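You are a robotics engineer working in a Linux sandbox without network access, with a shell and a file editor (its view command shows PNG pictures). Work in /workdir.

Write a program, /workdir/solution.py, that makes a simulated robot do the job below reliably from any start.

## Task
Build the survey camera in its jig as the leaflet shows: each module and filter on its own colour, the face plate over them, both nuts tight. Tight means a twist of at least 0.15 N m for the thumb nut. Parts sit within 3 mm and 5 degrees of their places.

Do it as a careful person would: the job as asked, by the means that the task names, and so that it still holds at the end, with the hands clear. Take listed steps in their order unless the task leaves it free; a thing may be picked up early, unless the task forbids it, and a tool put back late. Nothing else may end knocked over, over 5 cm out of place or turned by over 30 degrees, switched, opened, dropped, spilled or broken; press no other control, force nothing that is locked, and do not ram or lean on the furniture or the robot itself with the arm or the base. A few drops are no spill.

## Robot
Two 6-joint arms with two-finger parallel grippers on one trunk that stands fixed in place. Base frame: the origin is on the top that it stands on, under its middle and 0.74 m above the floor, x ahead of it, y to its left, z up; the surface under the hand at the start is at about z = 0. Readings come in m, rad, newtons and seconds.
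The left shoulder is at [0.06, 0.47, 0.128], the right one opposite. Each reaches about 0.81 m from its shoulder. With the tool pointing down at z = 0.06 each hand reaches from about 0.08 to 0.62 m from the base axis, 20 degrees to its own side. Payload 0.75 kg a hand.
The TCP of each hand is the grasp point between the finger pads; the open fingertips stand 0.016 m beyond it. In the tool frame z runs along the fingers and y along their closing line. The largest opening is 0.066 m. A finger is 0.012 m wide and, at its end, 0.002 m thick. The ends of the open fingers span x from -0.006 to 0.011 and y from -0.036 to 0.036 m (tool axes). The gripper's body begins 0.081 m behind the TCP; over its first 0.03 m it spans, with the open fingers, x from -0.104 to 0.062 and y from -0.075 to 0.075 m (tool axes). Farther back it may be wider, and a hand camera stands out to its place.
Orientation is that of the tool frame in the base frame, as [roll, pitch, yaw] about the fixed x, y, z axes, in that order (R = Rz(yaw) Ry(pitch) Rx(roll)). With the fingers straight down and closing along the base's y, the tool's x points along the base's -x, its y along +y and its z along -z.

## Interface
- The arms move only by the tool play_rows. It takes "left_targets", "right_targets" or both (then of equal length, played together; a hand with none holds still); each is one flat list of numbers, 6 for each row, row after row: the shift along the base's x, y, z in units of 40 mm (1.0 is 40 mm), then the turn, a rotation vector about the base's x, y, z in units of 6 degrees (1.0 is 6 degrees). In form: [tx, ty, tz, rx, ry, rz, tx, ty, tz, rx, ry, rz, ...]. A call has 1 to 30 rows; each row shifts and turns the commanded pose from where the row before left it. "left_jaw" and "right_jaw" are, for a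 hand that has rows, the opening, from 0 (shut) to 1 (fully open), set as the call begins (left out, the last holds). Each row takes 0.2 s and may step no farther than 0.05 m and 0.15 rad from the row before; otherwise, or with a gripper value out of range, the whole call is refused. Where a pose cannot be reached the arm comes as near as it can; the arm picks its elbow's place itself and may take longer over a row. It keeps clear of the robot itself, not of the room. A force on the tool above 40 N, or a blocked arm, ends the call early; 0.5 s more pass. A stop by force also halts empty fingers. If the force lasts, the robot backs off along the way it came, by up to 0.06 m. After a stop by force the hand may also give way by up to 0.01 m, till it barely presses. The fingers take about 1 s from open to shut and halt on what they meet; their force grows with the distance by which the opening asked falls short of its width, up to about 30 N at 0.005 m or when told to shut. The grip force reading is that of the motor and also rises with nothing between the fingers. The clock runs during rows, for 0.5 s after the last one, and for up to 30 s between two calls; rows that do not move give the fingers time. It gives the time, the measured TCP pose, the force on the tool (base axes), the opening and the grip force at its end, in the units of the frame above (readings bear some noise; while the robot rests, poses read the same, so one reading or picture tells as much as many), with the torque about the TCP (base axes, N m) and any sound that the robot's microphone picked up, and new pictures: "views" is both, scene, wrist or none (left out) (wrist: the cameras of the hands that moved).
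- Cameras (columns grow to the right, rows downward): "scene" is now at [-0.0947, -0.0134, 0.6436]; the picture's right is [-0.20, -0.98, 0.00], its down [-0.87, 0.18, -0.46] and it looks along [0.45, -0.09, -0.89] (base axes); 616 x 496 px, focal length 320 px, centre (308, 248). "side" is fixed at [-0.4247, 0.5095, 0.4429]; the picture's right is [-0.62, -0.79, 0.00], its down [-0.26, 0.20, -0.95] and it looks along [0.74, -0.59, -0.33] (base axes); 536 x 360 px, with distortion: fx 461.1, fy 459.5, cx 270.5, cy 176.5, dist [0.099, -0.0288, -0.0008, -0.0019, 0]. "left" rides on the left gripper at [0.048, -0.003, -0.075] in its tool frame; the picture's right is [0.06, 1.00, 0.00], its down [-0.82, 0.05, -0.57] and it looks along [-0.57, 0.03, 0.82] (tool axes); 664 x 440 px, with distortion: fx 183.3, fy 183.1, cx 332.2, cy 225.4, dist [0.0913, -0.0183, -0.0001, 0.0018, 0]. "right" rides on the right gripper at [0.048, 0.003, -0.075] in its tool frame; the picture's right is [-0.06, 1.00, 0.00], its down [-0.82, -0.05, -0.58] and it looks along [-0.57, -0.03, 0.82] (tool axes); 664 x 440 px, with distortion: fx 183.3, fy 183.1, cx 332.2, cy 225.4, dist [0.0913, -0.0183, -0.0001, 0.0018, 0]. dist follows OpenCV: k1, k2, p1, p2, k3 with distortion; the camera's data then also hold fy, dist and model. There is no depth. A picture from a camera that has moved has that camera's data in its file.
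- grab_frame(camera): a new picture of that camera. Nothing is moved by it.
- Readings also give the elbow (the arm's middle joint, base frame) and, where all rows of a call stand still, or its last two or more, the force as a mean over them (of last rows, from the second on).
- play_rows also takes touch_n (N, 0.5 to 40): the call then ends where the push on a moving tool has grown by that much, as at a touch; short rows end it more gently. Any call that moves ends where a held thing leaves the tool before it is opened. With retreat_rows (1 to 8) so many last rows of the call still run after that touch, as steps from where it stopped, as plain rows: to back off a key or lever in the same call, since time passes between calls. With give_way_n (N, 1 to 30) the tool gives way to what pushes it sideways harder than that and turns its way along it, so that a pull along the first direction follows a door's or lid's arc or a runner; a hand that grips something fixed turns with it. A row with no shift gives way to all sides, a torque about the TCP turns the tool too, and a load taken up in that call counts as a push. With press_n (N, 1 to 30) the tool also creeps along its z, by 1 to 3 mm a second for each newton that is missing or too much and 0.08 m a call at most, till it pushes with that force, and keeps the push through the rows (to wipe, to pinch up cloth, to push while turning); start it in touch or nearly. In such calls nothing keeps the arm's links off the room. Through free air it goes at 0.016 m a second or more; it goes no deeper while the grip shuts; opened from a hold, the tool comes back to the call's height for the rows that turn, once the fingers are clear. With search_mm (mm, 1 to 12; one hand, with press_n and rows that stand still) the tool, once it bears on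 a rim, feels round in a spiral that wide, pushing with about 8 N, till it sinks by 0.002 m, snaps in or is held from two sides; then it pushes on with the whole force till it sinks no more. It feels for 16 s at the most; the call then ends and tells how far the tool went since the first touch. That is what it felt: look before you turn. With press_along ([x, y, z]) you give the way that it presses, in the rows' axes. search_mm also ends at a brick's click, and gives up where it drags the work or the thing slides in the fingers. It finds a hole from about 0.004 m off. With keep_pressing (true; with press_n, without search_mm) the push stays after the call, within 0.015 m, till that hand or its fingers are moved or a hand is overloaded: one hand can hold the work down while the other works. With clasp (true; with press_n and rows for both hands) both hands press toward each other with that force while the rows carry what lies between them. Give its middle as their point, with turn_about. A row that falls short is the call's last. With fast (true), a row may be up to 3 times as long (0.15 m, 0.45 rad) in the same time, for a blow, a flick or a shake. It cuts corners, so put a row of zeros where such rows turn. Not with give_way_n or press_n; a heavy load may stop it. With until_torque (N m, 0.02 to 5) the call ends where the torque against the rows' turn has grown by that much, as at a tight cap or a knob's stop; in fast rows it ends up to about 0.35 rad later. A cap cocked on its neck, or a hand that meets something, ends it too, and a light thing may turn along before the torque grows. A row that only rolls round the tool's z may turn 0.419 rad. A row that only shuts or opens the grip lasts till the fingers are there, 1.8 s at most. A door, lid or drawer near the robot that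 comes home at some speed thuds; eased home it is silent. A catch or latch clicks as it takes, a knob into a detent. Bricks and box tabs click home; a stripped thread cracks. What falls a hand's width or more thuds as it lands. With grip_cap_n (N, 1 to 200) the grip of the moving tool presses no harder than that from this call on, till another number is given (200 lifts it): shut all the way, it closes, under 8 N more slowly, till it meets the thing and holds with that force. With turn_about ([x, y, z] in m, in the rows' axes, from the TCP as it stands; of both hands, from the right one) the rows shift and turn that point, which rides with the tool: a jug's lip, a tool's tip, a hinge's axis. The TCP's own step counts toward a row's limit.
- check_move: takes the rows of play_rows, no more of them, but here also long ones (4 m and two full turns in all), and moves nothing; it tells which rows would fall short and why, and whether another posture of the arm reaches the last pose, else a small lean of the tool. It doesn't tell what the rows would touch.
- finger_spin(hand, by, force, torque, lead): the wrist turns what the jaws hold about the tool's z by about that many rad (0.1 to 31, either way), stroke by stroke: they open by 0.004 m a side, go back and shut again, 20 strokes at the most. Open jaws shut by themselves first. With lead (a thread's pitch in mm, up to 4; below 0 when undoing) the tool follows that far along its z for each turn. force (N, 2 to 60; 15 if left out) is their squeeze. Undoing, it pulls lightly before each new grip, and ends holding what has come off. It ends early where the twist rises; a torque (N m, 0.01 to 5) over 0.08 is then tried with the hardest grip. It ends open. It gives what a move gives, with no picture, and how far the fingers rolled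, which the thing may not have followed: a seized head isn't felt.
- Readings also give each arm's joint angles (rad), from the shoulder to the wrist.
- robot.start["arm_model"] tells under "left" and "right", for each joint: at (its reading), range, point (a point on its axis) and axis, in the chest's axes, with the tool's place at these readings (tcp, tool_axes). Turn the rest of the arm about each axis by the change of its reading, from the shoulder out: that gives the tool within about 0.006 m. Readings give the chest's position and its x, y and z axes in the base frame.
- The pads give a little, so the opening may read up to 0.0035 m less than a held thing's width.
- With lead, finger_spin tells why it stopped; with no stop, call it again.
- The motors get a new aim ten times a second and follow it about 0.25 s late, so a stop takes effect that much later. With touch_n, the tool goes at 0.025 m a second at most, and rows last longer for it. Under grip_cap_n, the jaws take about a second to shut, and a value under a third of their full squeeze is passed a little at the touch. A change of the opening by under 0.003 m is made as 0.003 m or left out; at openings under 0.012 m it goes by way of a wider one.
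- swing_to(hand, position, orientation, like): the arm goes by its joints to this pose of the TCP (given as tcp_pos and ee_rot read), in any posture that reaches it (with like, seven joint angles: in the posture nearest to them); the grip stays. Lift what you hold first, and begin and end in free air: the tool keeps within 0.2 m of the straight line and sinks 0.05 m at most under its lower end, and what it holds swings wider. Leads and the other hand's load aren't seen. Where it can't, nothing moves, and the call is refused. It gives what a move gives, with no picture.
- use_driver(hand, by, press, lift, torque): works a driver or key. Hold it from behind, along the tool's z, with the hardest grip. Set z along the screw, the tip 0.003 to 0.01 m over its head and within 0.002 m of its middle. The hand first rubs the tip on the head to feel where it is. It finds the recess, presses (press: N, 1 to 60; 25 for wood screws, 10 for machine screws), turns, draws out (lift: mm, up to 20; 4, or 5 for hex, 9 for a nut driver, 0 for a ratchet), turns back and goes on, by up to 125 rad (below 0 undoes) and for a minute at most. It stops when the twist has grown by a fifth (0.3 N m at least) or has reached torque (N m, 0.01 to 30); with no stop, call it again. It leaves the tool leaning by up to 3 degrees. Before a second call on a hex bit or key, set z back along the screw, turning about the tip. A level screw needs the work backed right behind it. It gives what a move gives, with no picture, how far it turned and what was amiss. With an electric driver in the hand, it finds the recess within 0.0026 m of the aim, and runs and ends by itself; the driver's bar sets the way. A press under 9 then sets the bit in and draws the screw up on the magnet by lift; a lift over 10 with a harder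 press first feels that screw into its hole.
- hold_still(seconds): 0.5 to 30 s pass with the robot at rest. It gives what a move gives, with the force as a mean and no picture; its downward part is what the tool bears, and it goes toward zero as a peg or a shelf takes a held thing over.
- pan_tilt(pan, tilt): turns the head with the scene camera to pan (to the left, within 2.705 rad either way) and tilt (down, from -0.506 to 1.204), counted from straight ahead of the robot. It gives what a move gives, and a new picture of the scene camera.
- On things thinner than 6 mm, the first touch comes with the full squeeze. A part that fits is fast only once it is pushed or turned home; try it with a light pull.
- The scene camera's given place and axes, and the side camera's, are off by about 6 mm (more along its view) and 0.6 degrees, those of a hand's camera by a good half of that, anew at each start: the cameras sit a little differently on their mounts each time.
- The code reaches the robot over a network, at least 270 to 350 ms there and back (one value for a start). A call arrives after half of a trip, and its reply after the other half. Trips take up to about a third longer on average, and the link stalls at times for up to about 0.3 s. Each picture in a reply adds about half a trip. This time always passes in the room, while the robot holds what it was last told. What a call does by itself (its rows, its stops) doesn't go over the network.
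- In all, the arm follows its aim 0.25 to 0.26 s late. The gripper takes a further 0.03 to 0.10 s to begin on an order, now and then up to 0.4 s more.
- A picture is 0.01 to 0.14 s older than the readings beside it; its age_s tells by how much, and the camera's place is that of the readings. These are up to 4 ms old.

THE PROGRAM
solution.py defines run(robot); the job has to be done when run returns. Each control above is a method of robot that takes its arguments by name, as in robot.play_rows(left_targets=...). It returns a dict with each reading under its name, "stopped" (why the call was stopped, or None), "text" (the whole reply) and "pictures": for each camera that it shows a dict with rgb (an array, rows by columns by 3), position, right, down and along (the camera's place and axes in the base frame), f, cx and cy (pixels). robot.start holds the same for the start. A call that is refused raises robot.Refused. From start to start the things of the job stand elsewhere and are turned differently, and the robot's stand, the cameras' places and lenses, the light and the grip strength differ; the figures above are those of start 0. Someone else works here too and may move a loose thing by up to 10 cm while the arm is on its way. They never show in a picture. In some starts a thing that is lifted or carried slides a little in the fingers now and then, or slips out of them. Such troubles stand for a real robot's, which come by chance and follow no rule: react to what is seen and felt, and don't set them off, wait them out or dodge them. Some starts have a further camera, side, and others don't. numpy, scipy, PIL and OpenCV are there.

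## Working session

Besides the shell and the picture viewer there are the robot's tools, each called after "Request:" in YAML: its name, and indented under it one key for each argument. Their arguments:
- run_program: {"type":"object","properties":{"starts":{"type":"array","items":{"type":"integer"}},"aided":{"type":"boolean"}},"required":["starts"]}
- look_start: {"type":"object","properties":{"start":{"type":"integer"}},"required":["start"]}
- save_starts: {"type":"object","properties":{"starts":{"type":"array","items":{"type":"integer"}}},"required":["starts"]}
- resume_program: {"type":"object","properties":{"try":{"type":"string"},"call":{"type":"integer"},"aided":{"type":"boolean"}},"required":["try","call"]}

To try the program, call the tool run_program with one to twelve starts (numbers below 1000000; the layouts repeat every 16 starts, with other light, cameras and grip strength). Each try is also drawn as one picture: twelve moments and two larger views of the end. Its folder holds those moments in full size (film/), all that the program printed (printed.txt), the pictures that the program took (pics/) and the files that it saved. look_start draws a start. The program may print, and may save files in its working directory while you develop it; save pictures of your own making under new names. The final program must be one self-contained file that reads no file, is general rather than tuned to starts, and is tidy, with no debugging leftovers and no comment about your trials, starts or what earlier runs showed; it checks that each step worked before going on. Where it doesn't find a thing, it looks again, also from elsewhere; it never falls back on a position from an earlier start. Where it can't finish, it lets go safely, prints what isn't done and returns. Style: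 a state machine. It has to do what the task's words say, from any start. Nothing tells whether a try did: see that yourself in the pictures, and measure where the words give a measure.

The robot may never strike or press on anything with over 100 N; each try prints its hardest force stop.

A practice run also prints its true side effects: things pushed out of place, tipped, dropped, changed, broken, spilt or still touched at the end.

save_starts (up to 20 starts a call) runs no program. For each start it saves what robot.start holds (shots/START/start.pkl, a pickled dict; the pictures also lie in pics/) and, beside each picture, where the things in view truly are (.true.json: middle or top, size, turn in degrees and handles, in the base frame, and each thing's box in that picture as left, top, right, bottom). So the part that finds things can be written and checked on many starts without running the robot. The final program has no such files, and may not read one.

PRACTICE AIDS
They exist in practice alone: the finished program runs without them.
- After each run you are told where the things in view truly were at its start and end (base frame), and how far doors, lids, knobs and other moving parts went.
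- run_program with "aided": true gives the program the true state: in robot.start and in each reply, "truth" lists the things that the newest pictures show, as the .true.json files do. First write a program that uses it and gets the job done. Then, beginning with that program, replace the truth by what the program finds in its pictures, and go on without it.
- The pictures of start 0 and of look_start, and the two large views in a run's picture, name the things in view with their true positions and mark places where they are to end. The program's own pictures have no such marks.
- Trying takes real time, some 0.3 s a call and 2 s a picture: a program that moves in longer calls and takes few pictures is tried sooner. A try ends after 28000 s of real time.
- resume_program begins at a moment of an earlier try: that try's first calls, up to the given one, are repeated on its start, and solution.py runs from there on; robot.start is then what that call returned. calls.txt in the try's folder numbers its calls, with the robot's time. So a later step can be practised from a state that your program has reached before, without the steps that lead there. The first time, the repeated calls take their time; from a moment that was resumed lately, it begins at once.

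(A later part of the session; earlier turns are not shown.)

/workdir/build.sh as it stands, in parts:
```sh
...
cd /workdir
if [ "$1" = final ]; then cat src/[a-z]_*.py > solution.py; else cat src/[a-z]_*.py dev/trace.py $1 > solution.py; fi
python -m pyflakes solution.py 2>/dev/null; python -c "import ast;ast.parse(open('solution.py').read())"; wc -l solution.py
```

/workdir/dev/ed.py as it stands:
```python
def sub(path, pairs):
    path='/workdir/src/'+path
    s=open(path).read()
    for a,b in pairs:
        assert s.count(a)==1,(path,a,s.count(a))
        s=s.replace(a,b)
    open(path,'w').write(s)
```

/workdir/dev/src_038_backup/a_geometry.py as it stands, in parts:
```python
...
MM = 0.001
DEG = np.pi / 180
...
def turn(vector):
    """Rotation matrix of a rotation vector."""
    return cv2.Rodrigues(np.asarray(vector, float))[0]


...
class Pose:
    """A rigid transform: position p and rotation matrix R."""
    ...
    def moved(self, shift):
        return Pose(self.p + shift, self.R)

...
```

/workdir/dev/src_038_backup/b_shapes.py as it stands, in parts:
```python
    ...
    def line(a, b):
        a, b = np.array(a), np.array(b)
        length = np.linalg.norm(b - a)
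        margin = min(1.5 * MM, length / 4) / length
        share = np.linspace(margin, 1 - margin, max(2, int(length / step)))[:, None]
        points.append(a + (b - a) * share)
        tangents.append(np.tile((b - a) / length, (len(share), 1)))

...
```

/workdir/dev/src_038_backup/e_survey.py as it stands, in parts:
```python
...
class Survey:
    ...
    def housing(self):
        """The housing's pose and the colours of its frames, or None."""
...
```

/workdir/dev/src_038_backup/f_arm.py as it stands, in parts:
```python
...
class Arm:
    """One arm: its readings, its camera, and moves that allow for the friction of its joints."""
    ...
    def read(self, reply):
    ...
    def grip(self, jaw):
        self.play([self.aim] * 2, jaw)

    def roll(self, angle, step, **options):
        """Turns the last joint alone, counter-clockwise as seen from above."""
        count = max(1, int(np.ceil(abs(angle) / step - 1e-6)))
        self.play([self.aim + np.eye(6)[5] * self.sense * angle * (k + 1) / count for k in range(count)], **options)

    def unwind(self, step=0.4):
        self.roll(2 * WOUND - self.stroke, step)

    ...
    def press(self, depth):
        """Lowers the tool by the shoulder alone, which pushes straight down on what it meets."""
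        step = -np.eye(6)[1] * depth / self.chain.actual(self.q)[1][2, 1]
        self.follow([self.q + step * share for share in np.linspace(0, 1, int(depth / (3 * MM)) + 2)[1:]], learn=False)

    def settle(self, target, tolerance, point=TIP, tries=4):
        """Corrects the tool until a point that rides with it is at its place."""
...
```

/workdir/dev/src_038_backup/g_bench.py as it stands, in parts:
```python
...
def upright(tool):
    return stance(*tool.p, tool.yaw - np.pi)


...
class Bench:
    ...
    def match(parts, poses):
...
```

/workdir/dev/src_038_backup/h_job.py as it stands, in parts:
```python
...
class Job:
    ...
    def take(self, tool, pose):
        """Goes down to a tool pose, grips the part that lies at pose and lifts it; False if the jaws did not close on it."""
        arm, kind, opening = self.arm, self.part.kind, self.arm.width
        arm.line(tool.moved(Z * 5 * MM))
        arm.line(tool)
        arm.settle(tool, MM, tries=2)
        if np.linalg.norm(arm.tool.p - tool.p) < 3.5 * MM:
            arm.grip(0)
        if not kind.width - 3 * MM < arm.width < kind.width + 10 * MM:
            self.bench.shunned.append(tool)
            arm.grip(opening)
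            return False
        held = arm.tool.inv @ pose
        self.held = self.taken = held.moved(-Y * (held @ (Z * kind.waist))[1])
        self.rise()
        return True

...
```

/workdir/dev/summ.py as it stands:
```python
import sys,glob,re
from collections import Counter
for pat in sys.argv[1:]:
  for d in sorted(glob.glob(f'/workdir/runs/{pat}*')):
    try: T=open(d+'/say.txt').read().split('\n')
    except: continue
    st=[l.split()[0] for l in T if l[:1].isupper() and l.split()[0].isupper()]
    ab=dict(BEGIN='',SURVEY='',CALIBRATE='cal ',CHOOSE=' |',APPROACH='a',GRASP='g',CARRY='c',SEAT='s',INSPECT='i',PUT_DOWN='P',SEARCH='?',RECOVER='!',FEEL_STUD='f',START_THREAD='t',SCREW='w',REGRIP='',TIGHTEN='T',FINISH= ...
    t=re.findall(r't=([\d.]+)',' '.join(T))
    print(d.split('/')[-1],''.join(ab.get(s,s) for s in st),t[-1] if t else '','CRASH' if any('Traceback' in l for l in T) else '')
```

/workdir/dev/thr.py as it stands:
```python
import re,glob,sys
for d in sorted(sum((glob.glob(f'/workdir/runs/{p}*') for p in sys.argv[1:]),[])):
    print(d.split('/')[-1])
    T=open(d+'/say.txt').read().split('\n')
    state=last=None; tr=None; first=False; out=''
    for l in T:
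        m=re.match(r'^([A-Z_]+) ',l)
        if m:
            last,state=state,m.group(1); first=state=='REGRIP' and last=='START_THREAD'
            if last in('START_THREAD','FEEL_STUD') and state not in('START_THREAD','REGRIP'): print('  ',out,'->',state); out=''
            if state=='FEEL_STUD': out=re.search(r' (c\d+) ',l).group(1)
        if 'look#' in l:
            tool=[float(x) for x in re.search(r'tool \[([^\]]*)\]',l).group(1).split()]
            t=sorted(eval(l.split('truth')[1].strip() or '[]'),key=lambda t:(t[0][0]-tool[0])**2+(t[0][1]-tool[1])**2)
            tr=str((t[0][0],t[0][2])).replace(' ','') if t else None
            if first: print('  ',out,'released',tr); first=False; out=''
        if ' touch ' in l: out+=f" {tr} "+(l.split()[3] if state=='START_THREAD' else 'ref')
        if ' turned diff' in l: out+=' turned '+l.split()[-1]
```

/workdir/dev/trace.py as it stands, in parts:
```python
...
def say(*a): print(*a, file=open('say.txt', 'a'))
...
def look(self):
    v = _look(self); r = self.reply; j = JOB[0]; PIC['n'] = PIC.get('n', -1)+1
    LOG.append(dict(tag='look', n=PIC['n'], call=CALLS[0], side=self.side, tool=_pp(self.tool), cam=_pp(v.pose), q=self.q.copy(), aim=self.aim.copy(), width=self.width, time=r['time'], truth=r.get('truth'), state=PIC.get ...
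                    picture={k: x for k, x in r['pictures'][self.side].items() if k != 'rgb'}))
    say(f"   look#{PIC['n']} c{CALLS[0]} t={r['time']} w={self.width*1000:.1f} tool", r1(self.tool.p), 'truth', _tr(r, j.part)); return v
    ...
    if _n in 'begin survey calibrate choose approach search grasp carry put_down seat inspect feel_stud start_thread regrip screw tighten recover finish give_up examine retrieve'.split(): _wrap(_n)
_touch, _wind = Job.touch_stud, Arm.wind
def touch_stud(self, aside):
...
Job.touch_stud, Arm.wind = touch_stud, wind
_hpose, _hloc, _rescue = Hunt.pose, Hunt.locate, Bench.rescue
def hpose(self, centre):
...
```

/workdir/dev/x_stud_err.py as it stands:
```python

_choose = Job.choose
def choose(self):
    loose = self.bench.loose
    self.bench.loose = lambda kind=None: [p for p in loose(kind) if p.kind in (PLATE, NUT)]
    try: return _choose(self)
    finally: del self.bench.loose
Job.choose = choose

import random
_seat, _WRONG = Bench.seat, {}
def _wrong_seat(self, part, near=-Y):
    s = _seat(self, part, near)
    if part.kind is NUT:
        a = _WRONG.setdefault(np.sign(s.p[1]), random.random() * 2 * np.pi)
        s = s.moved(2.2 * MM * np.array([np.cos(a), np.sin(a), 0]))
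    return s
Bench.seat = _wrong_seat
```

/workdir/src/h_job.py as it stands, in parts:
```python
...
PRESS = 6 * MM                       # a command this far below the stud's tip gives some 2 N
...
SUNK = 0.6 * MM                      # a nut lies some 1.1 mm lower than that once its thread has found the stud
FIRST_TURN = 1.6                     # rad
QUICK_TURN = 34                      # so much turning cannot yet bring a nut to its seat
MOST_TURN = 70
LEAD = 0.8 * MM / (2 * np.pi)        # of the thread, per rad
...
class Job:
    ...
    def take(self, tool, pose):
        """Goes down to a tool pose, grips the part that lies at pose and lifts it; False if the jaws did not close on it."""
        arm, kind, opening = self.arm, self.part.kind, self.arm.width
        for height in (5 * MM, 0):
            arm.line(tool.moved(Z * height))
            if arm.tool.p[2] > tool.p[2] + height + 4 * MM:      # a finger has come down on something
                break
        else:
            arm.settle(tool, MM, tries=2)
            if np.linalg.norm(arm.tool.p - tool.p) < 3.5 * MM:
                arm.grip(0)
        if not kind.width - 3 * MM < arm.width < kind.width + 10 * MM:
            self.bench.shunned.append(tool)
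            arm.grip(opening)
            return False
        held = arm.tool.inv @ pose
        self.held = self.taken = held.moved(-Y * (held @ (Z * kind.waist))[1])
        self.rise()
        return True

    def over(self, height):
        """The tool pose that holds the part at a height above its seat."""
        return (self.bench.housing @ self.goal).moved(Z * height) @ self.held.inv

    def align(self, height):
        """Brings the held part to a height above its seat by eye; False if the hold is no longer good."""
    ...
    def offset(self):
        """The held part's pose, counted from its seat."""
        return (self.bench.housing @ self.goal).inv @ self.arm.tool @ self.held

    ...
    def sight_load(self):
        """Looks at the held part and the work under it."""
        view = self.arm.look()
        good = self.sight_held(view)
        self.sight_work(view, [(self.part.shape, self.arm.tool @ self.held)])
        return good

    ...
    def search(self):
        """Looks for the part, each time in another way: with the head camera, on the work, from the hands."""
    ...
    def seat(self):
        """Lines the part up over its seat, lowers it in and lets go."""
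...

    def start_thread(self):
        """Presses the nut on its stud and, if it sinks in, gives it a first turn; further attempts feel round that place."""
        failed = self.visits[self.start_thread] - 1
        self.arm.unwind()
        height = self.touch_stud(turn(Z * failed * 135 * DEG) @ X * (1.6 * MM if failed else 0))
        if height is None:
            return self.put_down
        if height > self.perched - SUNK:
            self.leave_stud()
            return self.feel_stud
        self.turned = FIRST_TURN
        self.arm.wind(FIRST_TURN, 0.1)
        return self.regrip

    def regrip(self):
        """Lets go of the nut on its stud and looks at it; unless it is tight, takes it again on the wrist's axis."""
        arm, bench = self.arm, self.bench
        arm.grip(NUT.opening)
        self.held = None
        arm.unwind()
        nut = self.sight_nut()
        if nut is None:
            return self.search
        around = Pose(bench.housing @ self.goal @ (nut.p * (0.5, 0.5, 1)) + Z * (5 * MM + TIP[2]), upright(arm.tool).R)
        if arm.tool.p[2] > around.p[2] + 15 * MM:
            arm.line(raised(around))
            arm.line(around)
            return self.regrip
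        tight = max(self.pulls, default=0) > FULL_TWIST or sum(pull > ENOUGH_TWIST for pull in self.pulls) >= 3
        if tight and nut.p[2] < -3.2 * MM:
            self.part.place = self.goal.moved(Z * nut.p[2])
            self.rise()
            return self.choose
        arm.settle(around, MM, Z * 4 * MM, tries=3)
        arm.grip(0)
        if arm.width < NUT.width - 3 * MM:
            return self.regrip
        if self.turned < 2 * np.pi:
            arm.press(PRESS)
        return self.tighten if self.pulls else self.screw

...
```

Request:
run_program:
  starts: [113,114,115,116,117,118]
  aided: true

```text
start 113: the program ran to its end; ended at 658 s after 312 calls; force stops 0; side effects: none; picture: runs/042_start113/film.png
truly, at the start (base frame, m): blue camera module middle [0.282, 0.289, 0.02], turned -112.0 degrees; blue lens filter middle [0.182, -0.06, 0.009], turned -144.0 degrees; green camera module middle [0.436, 0.458, 0.02], turned 170.0 degrees; green lens filter middle [0.342, -0.006, 0.009], turned 97.0 degrees; red camera module middle [0.286, 0.539, 0.02], turned 32.0 degrees; red lens filter middle [0.387, 0.077, 0.009], turned 31.0 degrees; purple camera module middle [0.443, 0.302, 0.02], turned -71.0 degrees; purple lens filter middle [0.28, -0.009, 0.009], turned -164.0 degrees; face plate middle [0.186, -0.289, 0.013], turned -124.0 degrees; thumb nut middle [0.33, 0.357, 0.011], turned -5.0 degrees; thumb nut middle [0.075, 0.11, 0.011], turned 58.0 degrees; tablet computer middle [0.663, -0.4, 0.004], turned -86.0 degrees; power bank middle [0.663, -0.72, 0.008], turned -94.0 degrees; camera housing middle [0.288, 0.12, 0.032], turned -90.0 degrees; torch middle [0.663, 0.64, 0.022], turned -94.0 degrees
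truly, at the end (base frame, m): blue camera module middle [0.282, 0.289, 0.02], turned -112.0 degrees; blue lens filter middle [0.182, -0.06, 0.009], turned -144.0 degrees; green camera module middle [0.436, 0.458, 0.02], turned 170.0 degrees; green lens filter middle [0.342, -0.006, 0.009], turned 97.0 degrees; red camera module middle [0.286, 0.539, 0.02], turned 32.0 degrees; red lens filter middle [0.387, 0.077, 0.009], turned 31.0 degrees; purple camera module middle [0.443, 0.302, 0.02], turned -71.0 degrees; purple lens filter middle [0.28, -0.009, 0.009], turned -164.0 degrees; face plate middle [0.288, 0.121, 0.058], turned 89.0 degrees; thumb nut middle [0.289, 0.188, 0.06], turned -40.0 degrees; thumb nut middle [0.287, 0.052, 0.06], turned 164.0 degrees; camera housing middle [0.288, 0.12, 0.032], turned -91.0 degrees; tablet computer middle [0.663, -0.4, 0.004], turned -86.0 degrees; torch middle [0.663, 0.64, 0.022], turned -94.0 degrees
The survey camera is built and both nuts are tight.
visits to trouble states: {}

start 114: the program ran to its end; ended at 666 s after 302 calls; force stops 0; side effects: none; picture: runs/042_start114/film.png
truly, at the start (base frame, m): blue camera module middle [0.389, -0.177, 0.02], turned -180.0 degrees; blue lens filter middle [0.087, -0.054, 0.009], turned -117.0 degrees; green camera module middle [0.443, -0.028, 0.02], turned 53.0 degrees; green lens filter middle [0.375, -0.083, 0.009], turned 19.0 degrees; red camera module middle [0.146, 0.199, 0.02], turned 179.0 degrees; red lens filter middle [0.296, 0.109, 0.009], turned 138.0 degrees; purple camera module middle [0.102, 0.296, 0.02], turned 86.0 degrees; purple lens filter middle [0.286, -0.323, 0.009], turned -177.0 degrees; face plate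 middle [0.359, -0.431, 0.013], turned 175.0 degrees; thumb nut middle [0.455, 0.182, 0.011], turned 117.0 degrees; thumb nut middle [0.391, 0.194, 0.011], turned 36.0 degrees; camera housing middle [0.288, -0.08, 0.032], turned -90.0 degrees; leaflet middle [0.653, -0.136, 0.133], turned -90.0 degrees
truly, at the end (base frame, m): blue camera module middle [0.389, -0.177, 0.02], turned -180.0 degrees; blue lens filter middle [0.087, -0.054, 0.009], turned -117.0 degrees; green camera module middle [0.443, -0.028, 0.02], turned 53.0 degrees; green lens filter middle [0.375, -0.083, 0.009], turned 19.0 degrees; red camera module middle [0.146, 0.199, 0.02], turned 179.0 degrees; red lens filter middle [0.296, 0.109, 0.009], turned 138.0 degrees; purple camera module middle [0.102, 0.296, 0.02], turned 86.0 degrees; purple lens filter middle [0.286, -0.323, 0.009], turned -177.0 degrees; face plate middle [0.288, -0.079, 0.058], turned -91.0 degrees; thumb nut middle [0.287, -0.148, 0.06], turned 174.0 degrees; thumb nut middle [0.289, -0.012, 0.06], turned 143.0 degrees; torch middle [0.663, 0.44, 0.022], turned -94.0 degrees; camera housing middle [0.288, -0.08, 0.032], turned -91.0 degrees
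The survey camera is built and both nuts are tight.
visits to trouble states: {'put_down': 1}

start 115: the program ran to its end; ended at 894 s after 462 calls; force stops 0; side effects: none; picture: runs/042_start115/film.png
truly, at the start (base frame, m): blue camera module middle [0.321, 0.125, 0.02], turned 97.0 degrees; blue lens filter middle [0.177, -0.217, 0.009], turned -143.0 degrees; green camera module middle [0.148, 0.2, 0.02], turned 159.0 degrees; green lens filter middle [0.292, -0.401, 0.009], turned 71.0 degrees; red camera module middle [0.177, 0.303, 0.02], turned -96.0 degrees; red lens filter middle [0.056, -0.242, 0.009], turned -126.0 degrees; purple camera module middle [0.441, 0.027, 0.02], turned -62.0 degrees; purple lens filter middle [0.15, 0.052, 0.009], turned -58.0 degrees; face plate middle [0.417, -0.094, 0.013], turned -96.0 degrees; thumb nut middle [0.389, 0.296, 0.011], turned 85.0 degrees; thumb nut middle [0.121, 0.106, 0.011], turned 131.0 degrees; camera housing middle [0.288, -0.08, 0.032], turned -90.0 degrees; leaflet middle [0.66, -0.125, 0.133], turned -95.0 degrees
truly, at the end (base frame, m): blue camera module middle [0.321, 0.125, 0.02], turned 97.0 degrees; blue lens filter middle [0.177, -0.217, 0.009], turned -143.0 degrees; green camera module middle [0.148, 0.2, 0.02], turned 159.0 degrees; green lens filter middle [0.292, -0.401, 0.009], turned 71.0 degrees; red camera module middle [0.177, 0.303, 0.02], turned -96.0 degrees; red lens filter middle [0.056, -0.242, 0.009], turned -126.0 degrees; purple camera module middle [0.441, 0.027, 0.02], turned -62.0 degrees; purple lens filter middle [0.15, 0.052, 0.009], turned -58.0 degrees; face plate middle [0.288, -0.08, 0.058], turned -91.0 degrees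; thumb nut middle [0.289, -0.012, 0.06], turned 177.0 degrees; thumb nut middle [0.287, -0.148, 0.06], turned -164.0 degrees; torch middle [0.663, 0.44, 0.022], turned -94.0 degrees; tablet computer middle [0.663, -0.6, 0.004], turned -86.0 degrees; camera housing middle [0.288, -0.08, 0.032], turned -91.0 degrees
The survey camera is built and both nuts are tight.
visits to trouble states: {'put_down': 1}

start 116: the program ran to its end; ended at 1272 s after 544 calls; force stops 0; side effects: none; picture: runs/042_start116/film.png
truly, at the start (base frame, m): blue camera module middle [0.136, 0.086, 0.02], turned -6.0 degrees; blue lens filter middle [0.402, -0.002, 0.009], turned 34.0 degrees; green camera module middle [0.237, 0.265, 0.02], turned -104.0 degrees; green lens filter middle [0.458, -0.156, 0.009], turned 167.0 degrees; red camera module middle [0.321, 0.255, 0.02], turned 106.0 degrees; red lens filter middle [0.441, 0.071, 0.009], turned -166.0 degrees; purple camera module middle [0.233, 0.421, 0.02], turned -101.0 degrees; purple lens filter middle [0.311, -0.143, 0.009], turned 89.0 degrees; face plate middle [0.253, -0.362, 0.013], turned 11.0 degrees; thumb nut middle [0.285, 0.202, 0.011], turned 61.0 degrees; thumb nut middle [0.158, 0.188, 0.011], turned 167.0 degrees; tablet computer middle [0.663, -0.5, 0.004], turned -86.0 degrees; torch middle [0.663, 0.54, 0.022], turned -94.0 degrees
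truly, at the end (base frame, m): blue camera module middle [0.136, 0.086, 0.02], turned -6.0 degrees; blue lens filter middle [0.402, -0.002, 0.009], turned 34.0 degrees; green camera module middle [0.237, 0.265, 0.02], turned -104.0 degrees; green lens filter middle [0.458, -0.156, 0.009], turned 167.0 degrees; red camera module middle [0.321, 0.255, 0.02], turned 106.0 degrees; red lens filter middle [0.441, 0.071, 0.009], turned -166.0 degrees; purple camera module middle [0.233, 0.421, 0.02], turned -101.0 degrees; purple lens filter middle [0.311, -0.143, 0.009], turned 89.0 degrees; face plate middle [0.288, 0.021, 0.058], turned 90.0 degrees; thumb nut middle [0.288, 0.088, 0.06], turned 142.0 degrees; thumb nut middle [0.288, -0.048, 0.06], turned -87.0 degrees; torch middle [0.663, 0.54, 0.022], turned -94.0 degrees; tablet computer middle [0.663, -0.5, 0.004], turned -86.0 degrees
The survey camera is built and both nuts are tight.
visits to trouble states: {'put_down': 5, 'search': 2, 'retrieve': 3}

start 117: the program ran to its end; ended at 860 s after 392 calls; force stops 0; side effects: none; picture: runs/042_start117/film.png
truly, at the start (base frame, m): blue camera module middle [0.363, 0.36, 0.02], turned 113.0 degrees; blue lens filter middle [0.413, 0.098, 0.009], turned 66.0 degrees; green camera module middle [0.16, 0.114, 0.02], turned 74.0 degrees; green lens filter middle [0.406, -0.001, 0.009], turned -77.0 degrees; red camera module middle [0.482, 0.187, 0.02], turned 77.0 degrees; red lens filter middle [0.483, -0.063, 0.009], turned 88.0 degrees; purple camera module middle [0.233, 0.367, 0.02], turned 84.0 degrees; purple lens filter middle [0.241, -0.143, 0.009], turned 166.0 degrees; face plate middle [0.198, -0.272, 0.013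], turned 162.0 degrees; thumb nut middle [0.386, 0.204, 0.011], turned -79.0 degrees; thumb nut middle [0.274, 0.229, 0.011], turned 57.0 degrees; tablet computer middle [0.663, -0.5, 0.004], turned -86.0 degrees; torch middle [0.663, 0.54, 0.022], turned -94.0 degrees
truly, at the end (base frame, m): blue camera module middle [0.363, 0.36, 0.02], turned 113.0 degrees; blue lens filter middle [0.413, 0.098, 0.009], turned 66.0 degrees; green camera module middle [0.16, 0.114, 0.02], turned 74.0 degrees; green lens filter middle [0.406, -0.001, 0.009], turned -77.0 degrees; red camera module middle [0.482, 0.187, 0.02], turned 77.0 degrees; red lens filter middle [0.483, -0.063, 0.009], turned 88.0 degrees; purple camera module middle [0.233, 0.367, 0.02], turned 84.0 degrees; purple lens filter middle [0.241, -0.143, 0.009], turned 166.0 degrees; face plate middle [0.288, 0.02, 0.058], turned -91.0 degrees; thumb nut middle [0.287, -0.048, 0.06], turned 7.0 degrees; thumb nut middle [0.289, 0.088, 0.06], turned -178.0 degrees; tablet computer middle [0.663, -0.5, 0.004], turned -86.0 degrees; torch middle [0.663, 0.54, 0.022], turned -94.0 degrees
The survey camera is built and both nuts are tight.
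visits to trouble states: {'search': 1, 'put_down': 1}

start 118: the program ran to its end; ended at 1012 s after 515 calls; force stops 0; side effects: none; picture: runs/042_start118/film.png
truly, at the start (base frame, m): blue camera module middle [0.486, 0.225, 0.02], turned 162.0 degrees; blue lens filter middle [0.368, -0.097, 0.009], turned -158.0 degrees; green camera module middle [0.355, 0.137, 0.02], turned 52.0 degrees; green lens filter middle [0.305, -0.22, 0.009], turned -17.0 degrees; red camera module middle [0.38, 0.304, 0.02], turned -179.0 degrees; red lens filter middle [0.417, 0.053, 0.009], turned -30.0 degrees; purple camera module middle [0.145, 0.163, 0.02], turned -171.0 degrees; purple lens filter middle [0.255, -0.121, 0.009], turned -148.0 degrees; face plate middle [0.176, -0.318, 0.013], turned -37.0 degrees; thumb nut middle [0.278, 0.199, 0.011], turned 101.0 degrees; thumb nut middle [0.193, 0.371, 0.011], turned 164.0 degrees; camera housing middle [0.288, 0.02, 0.032], turned -90.0 degrees; torch middle [0.663, 0.54, 0.022], turned -94.0 degrees; leaflet middle [0.637, -0.118, 0.133], turned -99.0 degrees
truly, at the end (base frame, m): blue camera module middle [0.486, 0.225, 0.02], turned 162.0 degrees; blue lens filter middle [0.368, -0.097, 0.009], turned -158.0 degrees; green camera module middle [0.355, 0.137, 0.02], turned 52.0 degrees; green lens filter middle [0.305, -0.22, 0.009], turned -17.0 degrees; red camera module middle [0.38, 0.304, 0.02], turned -179.0 degrees; red lens filter middle [0.417, 0.053, 0.009], turned -30.0 degrees; purple camera module middle [0.145, 0.163, 0.02], turned -171.0 degrees; purple lens filter middle [0.255, -0.121, 0.009], turned -148.0 degrees; face plate middle [0.288, 0.021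, 0.059], turned -89.0 degrees; thumb nut middle [0.288, -0.048, 0.06], turned -173.0 degrees; thumb nut middle [0.241, 0.159, 0.011], turned -105.0 degrees; torch middle [0.663, 0.54, 0.022], turned -94.0 degrees; tablet computer middle [0.663, -0.5, 0.004], turned -86.0 degrees
Stopped: 'feel_stud' was tried too often. Not done: red camera module, green camera module, blue camera module, purple camera module, red lens filter, green lens filter, blue lens filter, purple lens filter, gold thumb nut
visits to trouble states: {'put_down': 3}
```

```bash
cd /workdir && python dev/summ.py 042; python dev/thr.py 042
```

```text
042_start113 cal  |agcsi |agcftftftftwwwwwwwT |agcftwwwwwwwT | DONE 652.6 
042_start114 cal  |agcsi |agcPagcftftftwwwwwwwT |agcftwwwwwwwT | DONE 660.8 
042_start115 cal  |agcsi |agcPagcftftftftftftwwwwwwwTTTT |agcftftftwwwwwwwTT | DONE 888.6 
042_start116 cal  |agcsi |agcPagcftftwwwwwwwT |agcft??eeUPeUPeUPeagcPeagcftftwwwwwwwTwTTT | DONE 1266.9 
042_start117 cal  |agcsi |aga?eagcPagcftwwwwwwwT |agcftftftftftftwwwwwwwT | DONE 855.3 
042_start118 cal  |agcsi |agcPagcftftftwwwwwwwT |agcftftftftftftftftftfPagcftft GAVE UPP 1005.3 
042_start113
   c65 ([281,51,66],1) ref ([286,51,66],1) -0.05 -> FEEL_STUD
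   c97 ([282,50,66],1) ref ([286,53,66],1) -0.34 -> FEEL_STUD
   c121 ([282,51,66],1) ref ([286,50,66],2) -0.13 -> FEEL_STUD
   c145 ([282,51,66],2) ref ([288,53,65],0) -0.91 turned -1.25 released ([287,52,65],0)
   c230 ([283,184,66],2) ref ([288,188,65],0) -1.23 turned -1.62 released ([288,188,65],0)
042_start114
   c82 ([289,-152,66],1) ref ([286,-148,66],1) -0.17 -> FEEL_STUD
   c102 ([289,-150,66],1) ref ([285,-145,66],1) 0.19 -> FEEL_STUD
   c126 ([289,-151,66],1) ref ([287,-148,65],0) -1.42 turned -1.63 released ([287,-148,65],0)
   c217 ([284,-14,66],0) ref ([289,-12,65],0) -0.84 turned -1.20 released ([289,-12,65],0)
042_start115
   c78 ([291,-151,66],1) ref ([287,-146,66],5) -0.50 -> FEEL_STUD
   c100 ([289,-152,66],4) ref ([285,-145,66],5) -0.34 -> FEEL_STUD
   c122 ([290,-151,66],5) ref ([286,-148,66],4) 0.35 -> FEEL_STUD
   c141 ([290,-151,66],7) ref ([288,-146,66],7) 0.05 -> FEEL_STUD
   c161 ([290,-153,66],1) ref ([284,-147,66],0) 0.27 -> FEEL_STUD
   c181 ([290,-151,66],2) ref ([287,-148,65],0) -0.94 turned -1.02 released ([288,-147,65],0)
   c322 ([285,-10,66],0) ref ([291,-11,66],0) 0.06 -> FEEL_STUD
   c342 ([285,-10,66],1) ref ([289,-8,66],1) 0.05 -> FEEL_STUD
   c363 ([285,-10,66],0) ref ([289,-12,65],0) -1.17 turned -1.53 released ([289,-12,65],0)
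042_start116
   c84 ([294,-54,60],3) ref ([291,-48,66],4) 3.96 -> FEEL_STUD
   c103 ([293,-53,66],4) ref ([289,-49,65],0) -1.17 turned -1.45 released ([289,-48,65],0)
   c205 ([281,87,65],9) ref ([286,91,66],4) -1.97 turned -2.01 released ([264,45,53],47)
   c367 ([279,89,61],1) ref ([284,93,65],11) 0.47 -> FEEL_STUD
   c393 ([281,89,66],3) ref ([284,89,66],4) -2.79 turned -2.78 released ([287,89,65],0)
042_start117
   c109 ([293,-52,66],1) ref ([288,-48,65],0) -1.37 turned -1.36 released ([288,-48,65],0)
   c202 ([283,89,66],1) ref ([288,91,66],0) 0.18 -> FEEL_STUD
   c222 ([283,89,66],0) ref ([288,91,66],0) 0.25 -> FEEL_STUD
   c244 ([283,89,66],0) ref ([288,89,65],0) -0.55 -> FEEL_STUD
   c264 ([282,90,66],2) ref ([288,92,66],2) -0.14 -> FEEL_STUD
   c284 ([282,89,66],2) ref ([285,91,66],2) 0.03 -> FEEL_STUD
   c309 ([282,89,66],2) ref ([288,89,65],0) -1.25 turned -1.54 released ([287,89,65],0)
042_start118
   c87 ([292,-49,66],1) ref ([287,-45,66],2) 0.40 -> FEEL_STUD
   c109 ([292,-50,66],2) ref ([286,-45,66],2) 0.15 -> FEEL_STUD
   c131 ([292,-49,66],1) ref ([287,-48,65],0) -1.22 turned -1.67 released ([288,-47,65],0)
   c234 ([282,89,66],0) ref ([287,90,66],1) -0.11 -> FEEL_STUD
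   c257 ([282,89,66],1) ref ([285,91,66],1) -0.05 -> FEEL_STUD
   c278 ([282,89,66],1) ref ([286,89,66],1) -0.07 -> FEEL_STUD
   c302 ([280,89,60],1) ref ([287,91,66],1) 5.80 -> FEEL_STUD
   c322 ([280,90,60],0) ref ([285,90,66],1) 6.03 -> FEEL_STUD
   c351 ([280,89,60],0) ref ([288,89,65],0) 4.98 -> FEEL_STUD
   c372 ([279,91,60],2) ref ([285,91,66],1) 5.82 -> FEEL_STUD
   c393 ([279,89,60],2) ref ([284,88,66],1) 5.64 -> FEEL_STUD
   c414 ([279,90,60],2) ref ([287,89,66],7) 5.56 -> FEEL_STUD
   c437 -> PUT_DOWN
   c463 ([278,88,60],1) ref ([284,89,66],1) 5.87 -> FEEL_STUD
   c484 ([278,89,60],1) ref ([285,88,66],1) 5.71 -> GIVE_UP
```

```bash
cd /workdir && python dev/summ.py 03 040 | sed -E 's/cal +(\|[a-zA-Z?!]* ){9}/... /' | cut -c1-150; sed -n '/^FEEL_STUD.* c205/,/^SEARCH/p' runs/042_start116/say.txt | cut -c1-200 | grep -v sight_work
```

```text
030_start56  513.9 
030_start58  501.1 
031_start63 cal  |agcsi |agctwwwwwwwT |agctwwwwwwwT | DONE 524.0 
031_start64 cal  |agcsi |agctwwwwwwwT |agctwwwwwwwT | DONE 509.8 
031_start65 cal  |agcsi? GAVE UP 213.5 
031_start66 cal  |agcsi |agcPagctwwwwwwwT |agctwwwwwwwT | DONE 575.6 
031_start72 cal  |agcsi |agcPagctwwwwwwwTTT |agctwwwwwwwT | DONE 615.4 
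031_start74 cal  |aga?agcsi |agctwwwwwwwTwT |agagcPagctwwwwwwwTwTT | DONE 646.5 
031_start76 cal  |agcsi |agcPagctwwwwwwwT |agctwwwwwwwTT | DONE 618.5 
031_start77 cal  |agcsi |agcPagctwwwwwwTwT |aga?agctwwwwwwwTwTT | DONE 612.1 
032_start67 ... |agcPagctwwwwwwwTwT |agctwwwwwwwT | DONE 1004.2 
032_start68 ... |agcPagctwwwwwwwT |agctwwwwwwwT | DONE 943.6 
032_start69 ... |aga?agcPagctPagcttwwwwwwwT |agctwwwwwwwT | DONE 1040.6 
032_start70 ... |agcPagctwwwwwwwTTT |agcPagctwwwwwwwT | DONE 1066.8 
032_start79 ... |agctwwwwwwwT |agctwwwwwwwT | DONE 894.7 
032_start80 ... |agctwwwwwwwT |agctwwwwwwwTT | DONE 1052.3 
032_start81 ... |agctwwwwwwwTTTT |agctwwwwwwwTTT | DONE 1096.0 
032_start82 ... |agcPaga?agctwwwwwwwT |agctwwwwwwwT | DONE 1038.6 
033_start83 ... |ag |ag | 495.3 
033_start84 ... |ag |ag | 415.6 
033_start85 ... |ag |ag | 436.9 
033_start86 ... |ag |ag | 417.4 
034_start87 cal  |a 85.5 CRASH
034_start88 cal  |a 82.1 CRASH
034_start89 cal  |a 88.3 CRASH
034_start90 cal  |a 88.8 CRASH
035_start87 ... GAVE UP 1803.0 
035_start88 cal  |ag!?eaga?eagcsi |ag!?eagcsi |ag!?eUPeagcsi |ag!??eeUPeagcsi |ag!?eagcsi |ag!?eagcsi |ag!??e?e??e?e? GAVE UP 1127.8 
035_start89 cal  |ag!?eagcsi |ag!?eUPeagcPea?eagcsi |ag!?eUeeUPeagcsi |ag!?eeUPeagcsi |ag!?eUeUPeagcsi |ag!?e?e?e?e?e?e? GAVE UP 1277.1 
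035_start90 cal  |aga?eag!?eUPeagcsi |ag!?eagcsi |ag!?eUPeagcsi |ag!?eUPeagcsi |ag!?e?e?e?e?e?e? GAVE UP 1016.3 
036_start91 ... GAVE UP 995.2 
036_start92 ... |ag!?eUPeUPeUeUeUPeUPeUPeagcPeagctwwwwwwwT |aga?eag!?eUPeagctwwwwwwwT | DONE 1657.4 
036_start93 ... GAVE UP 916.5 
036_start94 cal  |ag!?eU GAVE UP 136.0 
037_start95 ... |agctwwwwwwwT |agctwwwwwwTwT | DONE 1229.5 
037_start96 ... |agctwwwwwwwTTT |ag!?eagctwwwwwwwT | DONE 1661.3 
037_start97 ... |agctwwwwwwwT |agctwwwwwwwTTT | DONE 1348.7 
037_start98 ... |ag!?eagcPagctwwwwwwwT |ag!?eUPeUPeagctwwwwwwwT | DONE 1738.8 
038_start100 ... |agcPagctwwwwwwwT |agctwwwwwwwTT | DONE 1038.0 
038_start101 ... |agcPagctwwwwwwwT |agctwwwwwwwT | DONE 1079.8 
038_start102 ... |agcPagctwwwwwwwTwT |agcPagctwwwwwwwT | DONE 1045.2 
038_start103 ... |agcPagctwwwwwwwT |agctwwwwwwwT | DONE 997.8 
038_start104 ... |agcPagctwwwwwwwT |agctwwwwwwwT | DONE 1028.0 
038_start105 ... |agcPagctwwwwwwwTTT |agctwwwwwwwT | DONE 1037.4 
038_start106 ... |agctwwwwwwwTTT |agcPagctwwwwwwwTT | DONE 1031.2 
038_start107 ... |agcPagctwwwwwwwT |agctwwwwwwwT | DONE 943.7 
038_start108 ... |agcPagctwwwwwwwT |agctttttwwwwwwwTT | DONE 1069.5 
038_start109 ... |agcPagcPagctwwwwwwwT |agctwwwwwwwTT | DONE 1017.0 
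038_start110 ... |agctwwwwwwwT |agcPagctwwwwwwwT | DONE 982.6 
038_start99 ... |agcPagctwwwwwwwT |agctwwwwwwwT | DONE 1098.6 
040_start105 ... |agcPagctwwwwwwwT |agctwwwwwwwT | DONE 976.8 
040_start108 ... |agcPagctwwwwwwwT |agctwwwwwwwTTT | DONE 980.3 
040_start111 ... |agcttwwwwwwwT |agctwwwwwwwTwT | DONE 926.3 
040_start112 ... |agctwwwwwwwTTT |agctwwwwwwwT | DONE 1009.6 
FEEL_STUD gold thumb nut left c205 t=462.4 cpu=21 
   roll t=463.6 w=22.9 g=19.9 tz=0.01 q5=2.833 lag5=17  
   look#47 c208 t=466.8 w=22.9 tool [277.8  75.4  85.3] truth [([281, 89, 78], -106.0, 0), ([289, -48, 60], -87.0, 0)]
     fit sight_held nut:gol 0.93 37 d [-0.2 -0.  -0.2 -2.7 -0.6  0. ] at [278.1  74.   67.4] lean 0.3
   look#48 c211 t=472.0 w=22.9 tool [277.7  74.5  78.1] truth [([281, 88, 71], -106.0, 0), ([289, -48, 60], -87.0, 0)]
     fit sight_held nut:gol 0.93 37 d [-0.1  0.4 -0.6  0.4  0.3  0. ] at [278.   73.5  59.6] lean 0.2
     offset [-0.3  0.   4.7] lean 0.1 held [ 1.1 -0.1 18.4]
   look#49 c213 t=476.0 w=21.6 tool [276.8  73.3  67.9] truth [([281, 87, 65], -104.0, 9), ([289, -48, 60], -87.0, 0)]
     touch 67.81 diff 0.00 force [-2.7, 4.3, -2.0] offset [ 1.   0.6 -5.5]
   roll t=477.4 w=21.6 g=19.9 tz=-0.06 q5=2.977 lag5=3  
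START_THREAD gold thumb nut left c215 t=479.3 cpu=21 
   roll t=480.5 w=21.6 g=19.9 tz=-0.01 q5=2.850 lag5=0  
   look#50 c218 t=483.4 w=21.6 tool [283.5  75.5  88.7] truth [([287, 90, 86], -104.0, 10), ([289, -48, 60], -87.0, 0)]
     fit sight_held nut:gol 0.25 10 d [-0.4  1.3  0.4  1.1  0.7 -0. ] at [283.4  75.7  70.8] lean 0.2
     slide nut:gol 0.80 [-0.6  2.9 -0.   0. ]
     fit sight_held nut:gol 0.70 26 d [  0.3   2.7   4.1 208.5 -32.2 -14.3] at [284.1  77.1  74.4] lean 11.9
     fit sight_held nut:gol 0.97 30 d [   2.3   -3.3    4.7    8.3 -142.4    3.1] at [285.5  74.   75. ] lean 8.3
   look#51 c222 t=490.5 w=21.6 tool [283.2  76.4  73. ] truth [([286, 90, 70], -105.0, 2), ([289, -48, 60], -87.0, 0)]
     fit sight_held nut:gol 1.00 31 d [ 0.   0.   0.   0.9 -0.9 -0. ] at [283.3  74.9  59.1] lean 0.0
     offset [ 0.  -0.   3.9] lean 0.2 held [ 1.8 -1.7 13.7]
   look#52 c224 t=494.4 w=20.3 tool [282.8  76.7  66. ] truth [([286, 91, 66], -103.0, 4), ([289, -48, 60], -87.0, 0)]
     touch 65.84 diff -1.97 force [-2.1, 0.7, 1.3] offset [ 0.5 -0.5 -3.1]
   roll t=498.6 w=20.3 g=19.5 tz=-0.02 q5=1.135 lag5=-5  
     turned diff -2.01
REGRIP gold thumb nut left c225 t=498.6 cpu=22 
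   grip t=500.4 w=41.3 g=0.1 tz=-0.01 q5=1.124 lag5=6  
   roll t=502.3 w=41.0 g=0.0 tz=-0.01 q5=2.833 lag5=17  
   look#53 c228 t=503.3 w=41.0 tool [282.7  74.   67.3] truth [([264, 45, 53], 23.0, 47), ([289, -47, 60], -87.0, 0)]
     fit sight_nut nut:gol 0.00 0 d [0. 0. 0. 0. 0. 0.] at [283.5  75.   53.7] lean 0.3
   look#54 c232 t=518.9 w=41.3 tool [284.2  74.8 108.4] truth [([264, 45, 53], 23.0, 48), ([289, -47, 60], -87.0, 0)]
     fit sight_nut nut:gol 0.10 4 d [ 1.7 -0.2 -0.1 -0.   0.1 -0. ] at [284.8  74.3  53.6] lean 0.4
   look#55 c235 t=530.3 w=41.3 tool [284.7  74.8 108.2] truth [([264, 45, 53], 23.0, 48), ([289, -47, 60], -87.0, 0)]
     fit sight_nut nut:gol 0.00 0 d [0. 0. 0. 0. 0. 0.] at [283.3  74.9  53.7] lean 0.1
   look#56 c238 t=540.6 w=41.3 tool [286.1  75.3 110.9] truth [([264, 45, 53], 23.0, 48), ([289, -47, 60], -87.0, 0)]
     fit sight_nut nut:gol 0.00 0 d [0. 0. 0. 0. 0. 0.] at [283.5  74.8  54.4] lean 0.3
   look#57 c240 t=545.7 w=41.3 tool [287.   72.7 112.2] truth [([264, 45, 53], 23.0, 48), ([289, -47, 60], -87.0, 0)]
     fit sight_nut nut:gol 0.00 0 d [0. 0. 0. 0. 0. 0.] at [283.   74.6  53.1] lean 0.4
SEARCH gold thumb nut left c240 t=545.7 cpu=23 
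```

```bash
cd /workdir && python - <<'EOF'
import re,glob,numpy as np
rows=[]
for d in sorted(glob.glob('runs/03[1-8]_*')+glob.glob('runs/040_*')+glob.glob('runs/02[6-9]_*')):
    try: T=open(d+'/say.txt').read().split('\n')
    except: continue
    state=None; rec=[]
    for l in T:
        m=re.match(r'^([A-Z_]+) ',l)
        if m:
            if state=='START_THREAD' and len(rec)>=2 and m.group(1) in('REGRIP','START_THREAD') and 'o' in rec[-1] and 'o' in rec[-2]: rows.append((d[5:],rec[-2],rec[-1],m.group(1)))
            state=m.group(1); rec=[]
        if 'look#' in l and state=='START_THREAD':
            tool=[float(x) for x in re.search(r'tool \[([^\]]*)\]',l).group(1).split()]
            tr=sorted(eval(l.split('truth')[1].strip() or '[]'),key=lambda t:(t[0][0]-tool[0])**2+(t[0][1]-tool[1])**2)
            rec.append(dict(tool=tool,tr=tr[0] if tr else None))
        if l.startswith('     offset') and rec: rec[-1]['o']=[float(x) for x in re.search(r'offset \[([^\]]*)\]',l).group(1).split()]
eng=[r for r in rows if r[2]['tr'] and r[2]['tr'][0][2]<=65]
print(len(rows),len(eng))
z=np.array([r[2]['o'][2] for r in eng]); print('engaged z',np.round(np.sort(z),1))
print('engaged lateral',np.round(np.sort([np.hypot(*r[2]['o'][:2]) for r in eng]),1)[-15:])
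z2=np.array([r[1]['o'][2]+r[2]['tool'][2]-r[1]['tool'][2] for r in eng]); print('by travel',np.round(z2.mean(),2),np.round(z2.std(),2),'by sight',z.mean().round(2),z.std().round(2),'mean of both',((z+z2)/2).std().round(2))
for r in rows:
    if r not in eng or r[3]!='REGRIP': print(r[0],r[2]['tr'],r[2]['o'],r[3])
EOF
```

```text
98 87
engaged z [-3.4 -3.  -2.5 -2.3 -2.2 -2.2 -2.2 -2.2 -2.2 -2.2 -2.1 -2.  -2.  -1.9
 -1.9 -1.9 -1.8 -1.8 -1.8 -1.7 -1.7 -1.6 -1.6 -1.5 -1.5 -1.5 -1.5 -1.4
 -1.4 -1.4 -1.4 -1.4 -1.3 -1.3 -1.3 -1.3 -1.3 -1.3 -1.2 -1.2 -1.2 -1.2
 -1.2 -1.1 -1.1 -1.1 -1.  -1.  -0.9 -0.8 -0.8 -0.8 -0.8 -0.7 -0.7 -0.7
 -0.6 -0.6 -0.6 -0.5 -0.5 -0.4 -0.4 -0.4 -0.4 -0.3 -0.3 -0.3 -0.3 -0.3
 -0.3 -0.3 -0.2 -0.2 -0.1 -0.1 -0.  -0.  -0.  -0.   0.1  0.1  0.1  0.2
  0.3  0.3  0.3]
engaged lateral [1.  1.  1.  1.1 1.1 1.1 1.2 1.2 1.3 1.3 1.4 1.4 1.5 1.6 2.1]
by travel -1.05 0.91 by sight -1.06 0.81 mean of both 0.8
028_start57 ([288, -49, 68], 36.0, 0) [-0.6, 1.1, 1.9] REGRIP
028_start58 ([287, 3, 67], 55.0, 1) [0.8, -0.4, 0.2] REGRIP
028_start60 ([287, -48, 66], 147.0, 0) [-0.1, -0.4, -0.3] REGRIP
028_start61 ([288, -48, 66], -156.0, 0) [-0.1, -0.7, -0.5] REGRIP
028_start62 ([289, 2, 67], -135.0, 1) [0.1, 0.5, 0.5] REGRIP
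031_start66 ([289, -11, 66], 161.0, 5) [1.0, -0.1, -0.9] REGRIP
032_start69 ([289, -47, 65], -2.0, 0) [-1.8, 1.1, -3.4] START_THREAD
038_start106 ([289, 2, 66], 62.0, 0) [-0.4, 0.3, -0.2] REGRIP
038_start108 ([289, 91, 66], -95.0, 3) [0.2, -0.1, 2.1] START_THREAD
038_start108 ([289, 91, 66], -95.0, 0) [0.2, -0.5, 2.0] START_THREAD
038_start108 ([289, 91, 66], -94.0, 0) [0.3, -0.6, 2.0] START_THREAD
038_start108 ([288, 91, 66], -94.0, 1) [1.1, 0.3, 1.0] START_THREAD
040_start111 ([288, -48, 65], 100.0, 0) [-0.7, 1.4, -2.3] START_THREAD
```

```bash
cd /workdir && cp src/h_job.py dev/h_job_feel_stud.py && cp dev/src_038_backup/h_job.py src/h_job.py && python - <<'EOF'
import sys; sys.path.insert(0,'dev')
from ed import sub
T=open('src/h_job.py').read()
a=T.index('    def start_thread(self):'); b=T.index('    def regrip(self):')
sub('h_job.py',[
("""        arm.line(tool.moved(Z * 5 * MM))
        arm.line(tool)
        arm.settle(tool, MM, tries=2)
        if np.linalg.norm(arm.tool.p - tool.p) < 3.5 * MM:
            arm.grip(0)
""","""        for height in (5 * MM, 0):
            arm.line(tool.moved(Z * height))
            if arm.tool.p[2] > tool.p[2] + height + 4 * MM:      # a finger has come down on something
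                break
        else:
            arm.settle(tool, MM, tries=2)
            if np.linalg.norm(arm.tool.p - tool.p) < 3.5 * MM:
                arm.grip(0)
"""),
(T[a:b],'''    def start_thread(self):
        """Presses the nut on its stud and turns it till the thread draws it down; further attempts feel round that place."""
        arm, bench, failed = self.arm, self.bench, self.visits[self.start_thread] - 1
        arm.unwind()
        aside = turn(Z * failed * 135 * DEG) @ X * (1.5 * MM if failed else 0)
        stud = bench.seat(self.part, bench.housing @ self.goal.p)
        self.goal = Pose(stud.p + aside, bench.housing.R.T @ upright(arm.tool).R @ self.held.R)
        arm.line(self.over(14 * MM))
        if not self.sight_load() or not self.align(4 * MM):
            return self.put_down
        arm.press(max(self.offset().p[2], 0) + PRESS + 1.5 * MM)
        height, self.turned = arm.tool.p[2], arm.stroke
        arm.wind(arm.stroke, 0.15)
        self.turned -= arm.stroke
        if arm.tool.p[2] < height - LEAD * self.turned / 2:
            return self.regrip
        arm.roll(self.turned + 0.12, 0.3)
        self.turned = 0.0
        arm.line(arm.tool.moved(Z * 12 * MM))
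        return self.start_thread

'''),
("FIRST_TURN = 1.6                     # rad\n",""),
("QUICK_TURN = 34                      # so much","QUICK_TURN = 34                      # rad; so much"),
])
T=open('dev/trace.py').read()
a=T.index('_touch, _wind ='); b=T.index('_hpose, _hloc, _rescue =')
T=T[:a]+'''_wind = Arm.wind
def wind(self, angle, step):
    if PIC['state'] != 'start_thread': return _wind(self, angle, step)
    z = self.tool.p[2]; self.look(); say(f"     chunk 0.00 {self.twist}")
    for k in range(4):
        r = _wind(self, angle / 4, step); dz = self.tool.p[2] - z; tw = self.twist; self.look(); say(f"     chunk {dz*1000:.2f} {tw}")
        if r: break
    return r
Arm.wind = wind
'''+T[b:]
open('dev/trace.py','w').write(T)
EOF
cat > dev/thr.py <<'EOF'
import re,glob,sys
for d in sorted(sum((glob.glob(f'/workdir/runs/{p}*') for p in sys.argv[1:]),[])):
    print(d.split('/')[-1])
    T=open(d+'/say.txt').read().split('\n')
    state=last=None; tr=None; first=False; out=''
    for l in T:
        m=re.match(r'^([A-Z_]+) ',l)
        if m:
            last,state=state,m.group(1); first=state=='REGRIP' and last=='START_THREAD'
            if last=='START_THREAD' and state!='REGRIP': print('  ',out,'->',state); out=''
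            if state=='START_THREAD': out=re.search(r' (c\d+) ',l).group(1); n=0
        if 'look#' in l:
            tool=[float(x) for x in re.search(r'tool \[([^\]]*)\]',l).group(1).split()]
            t=sorted(eval(l.split('truth')[1].strip() or '[]'),key=lambda t:(t[0][0]-tool[0])**2+(t[0][1]-tool[1])**2)
            tr=(t[0][0],t[0][2]) if t else ([0,0,0],0)
            if first: print('  ',out,'released',str(tr).replace(' ','')); first=False; out=''
        if ' chunk ' in l:
            out+=f" {tr[0][:2] if not n else ''} {l.split()[1]}({tr[0][2]},{tr[1]})"; n+=1
EOF
./build.sh dev/x_stud_err.py
```

```text
2028 solution.py
```

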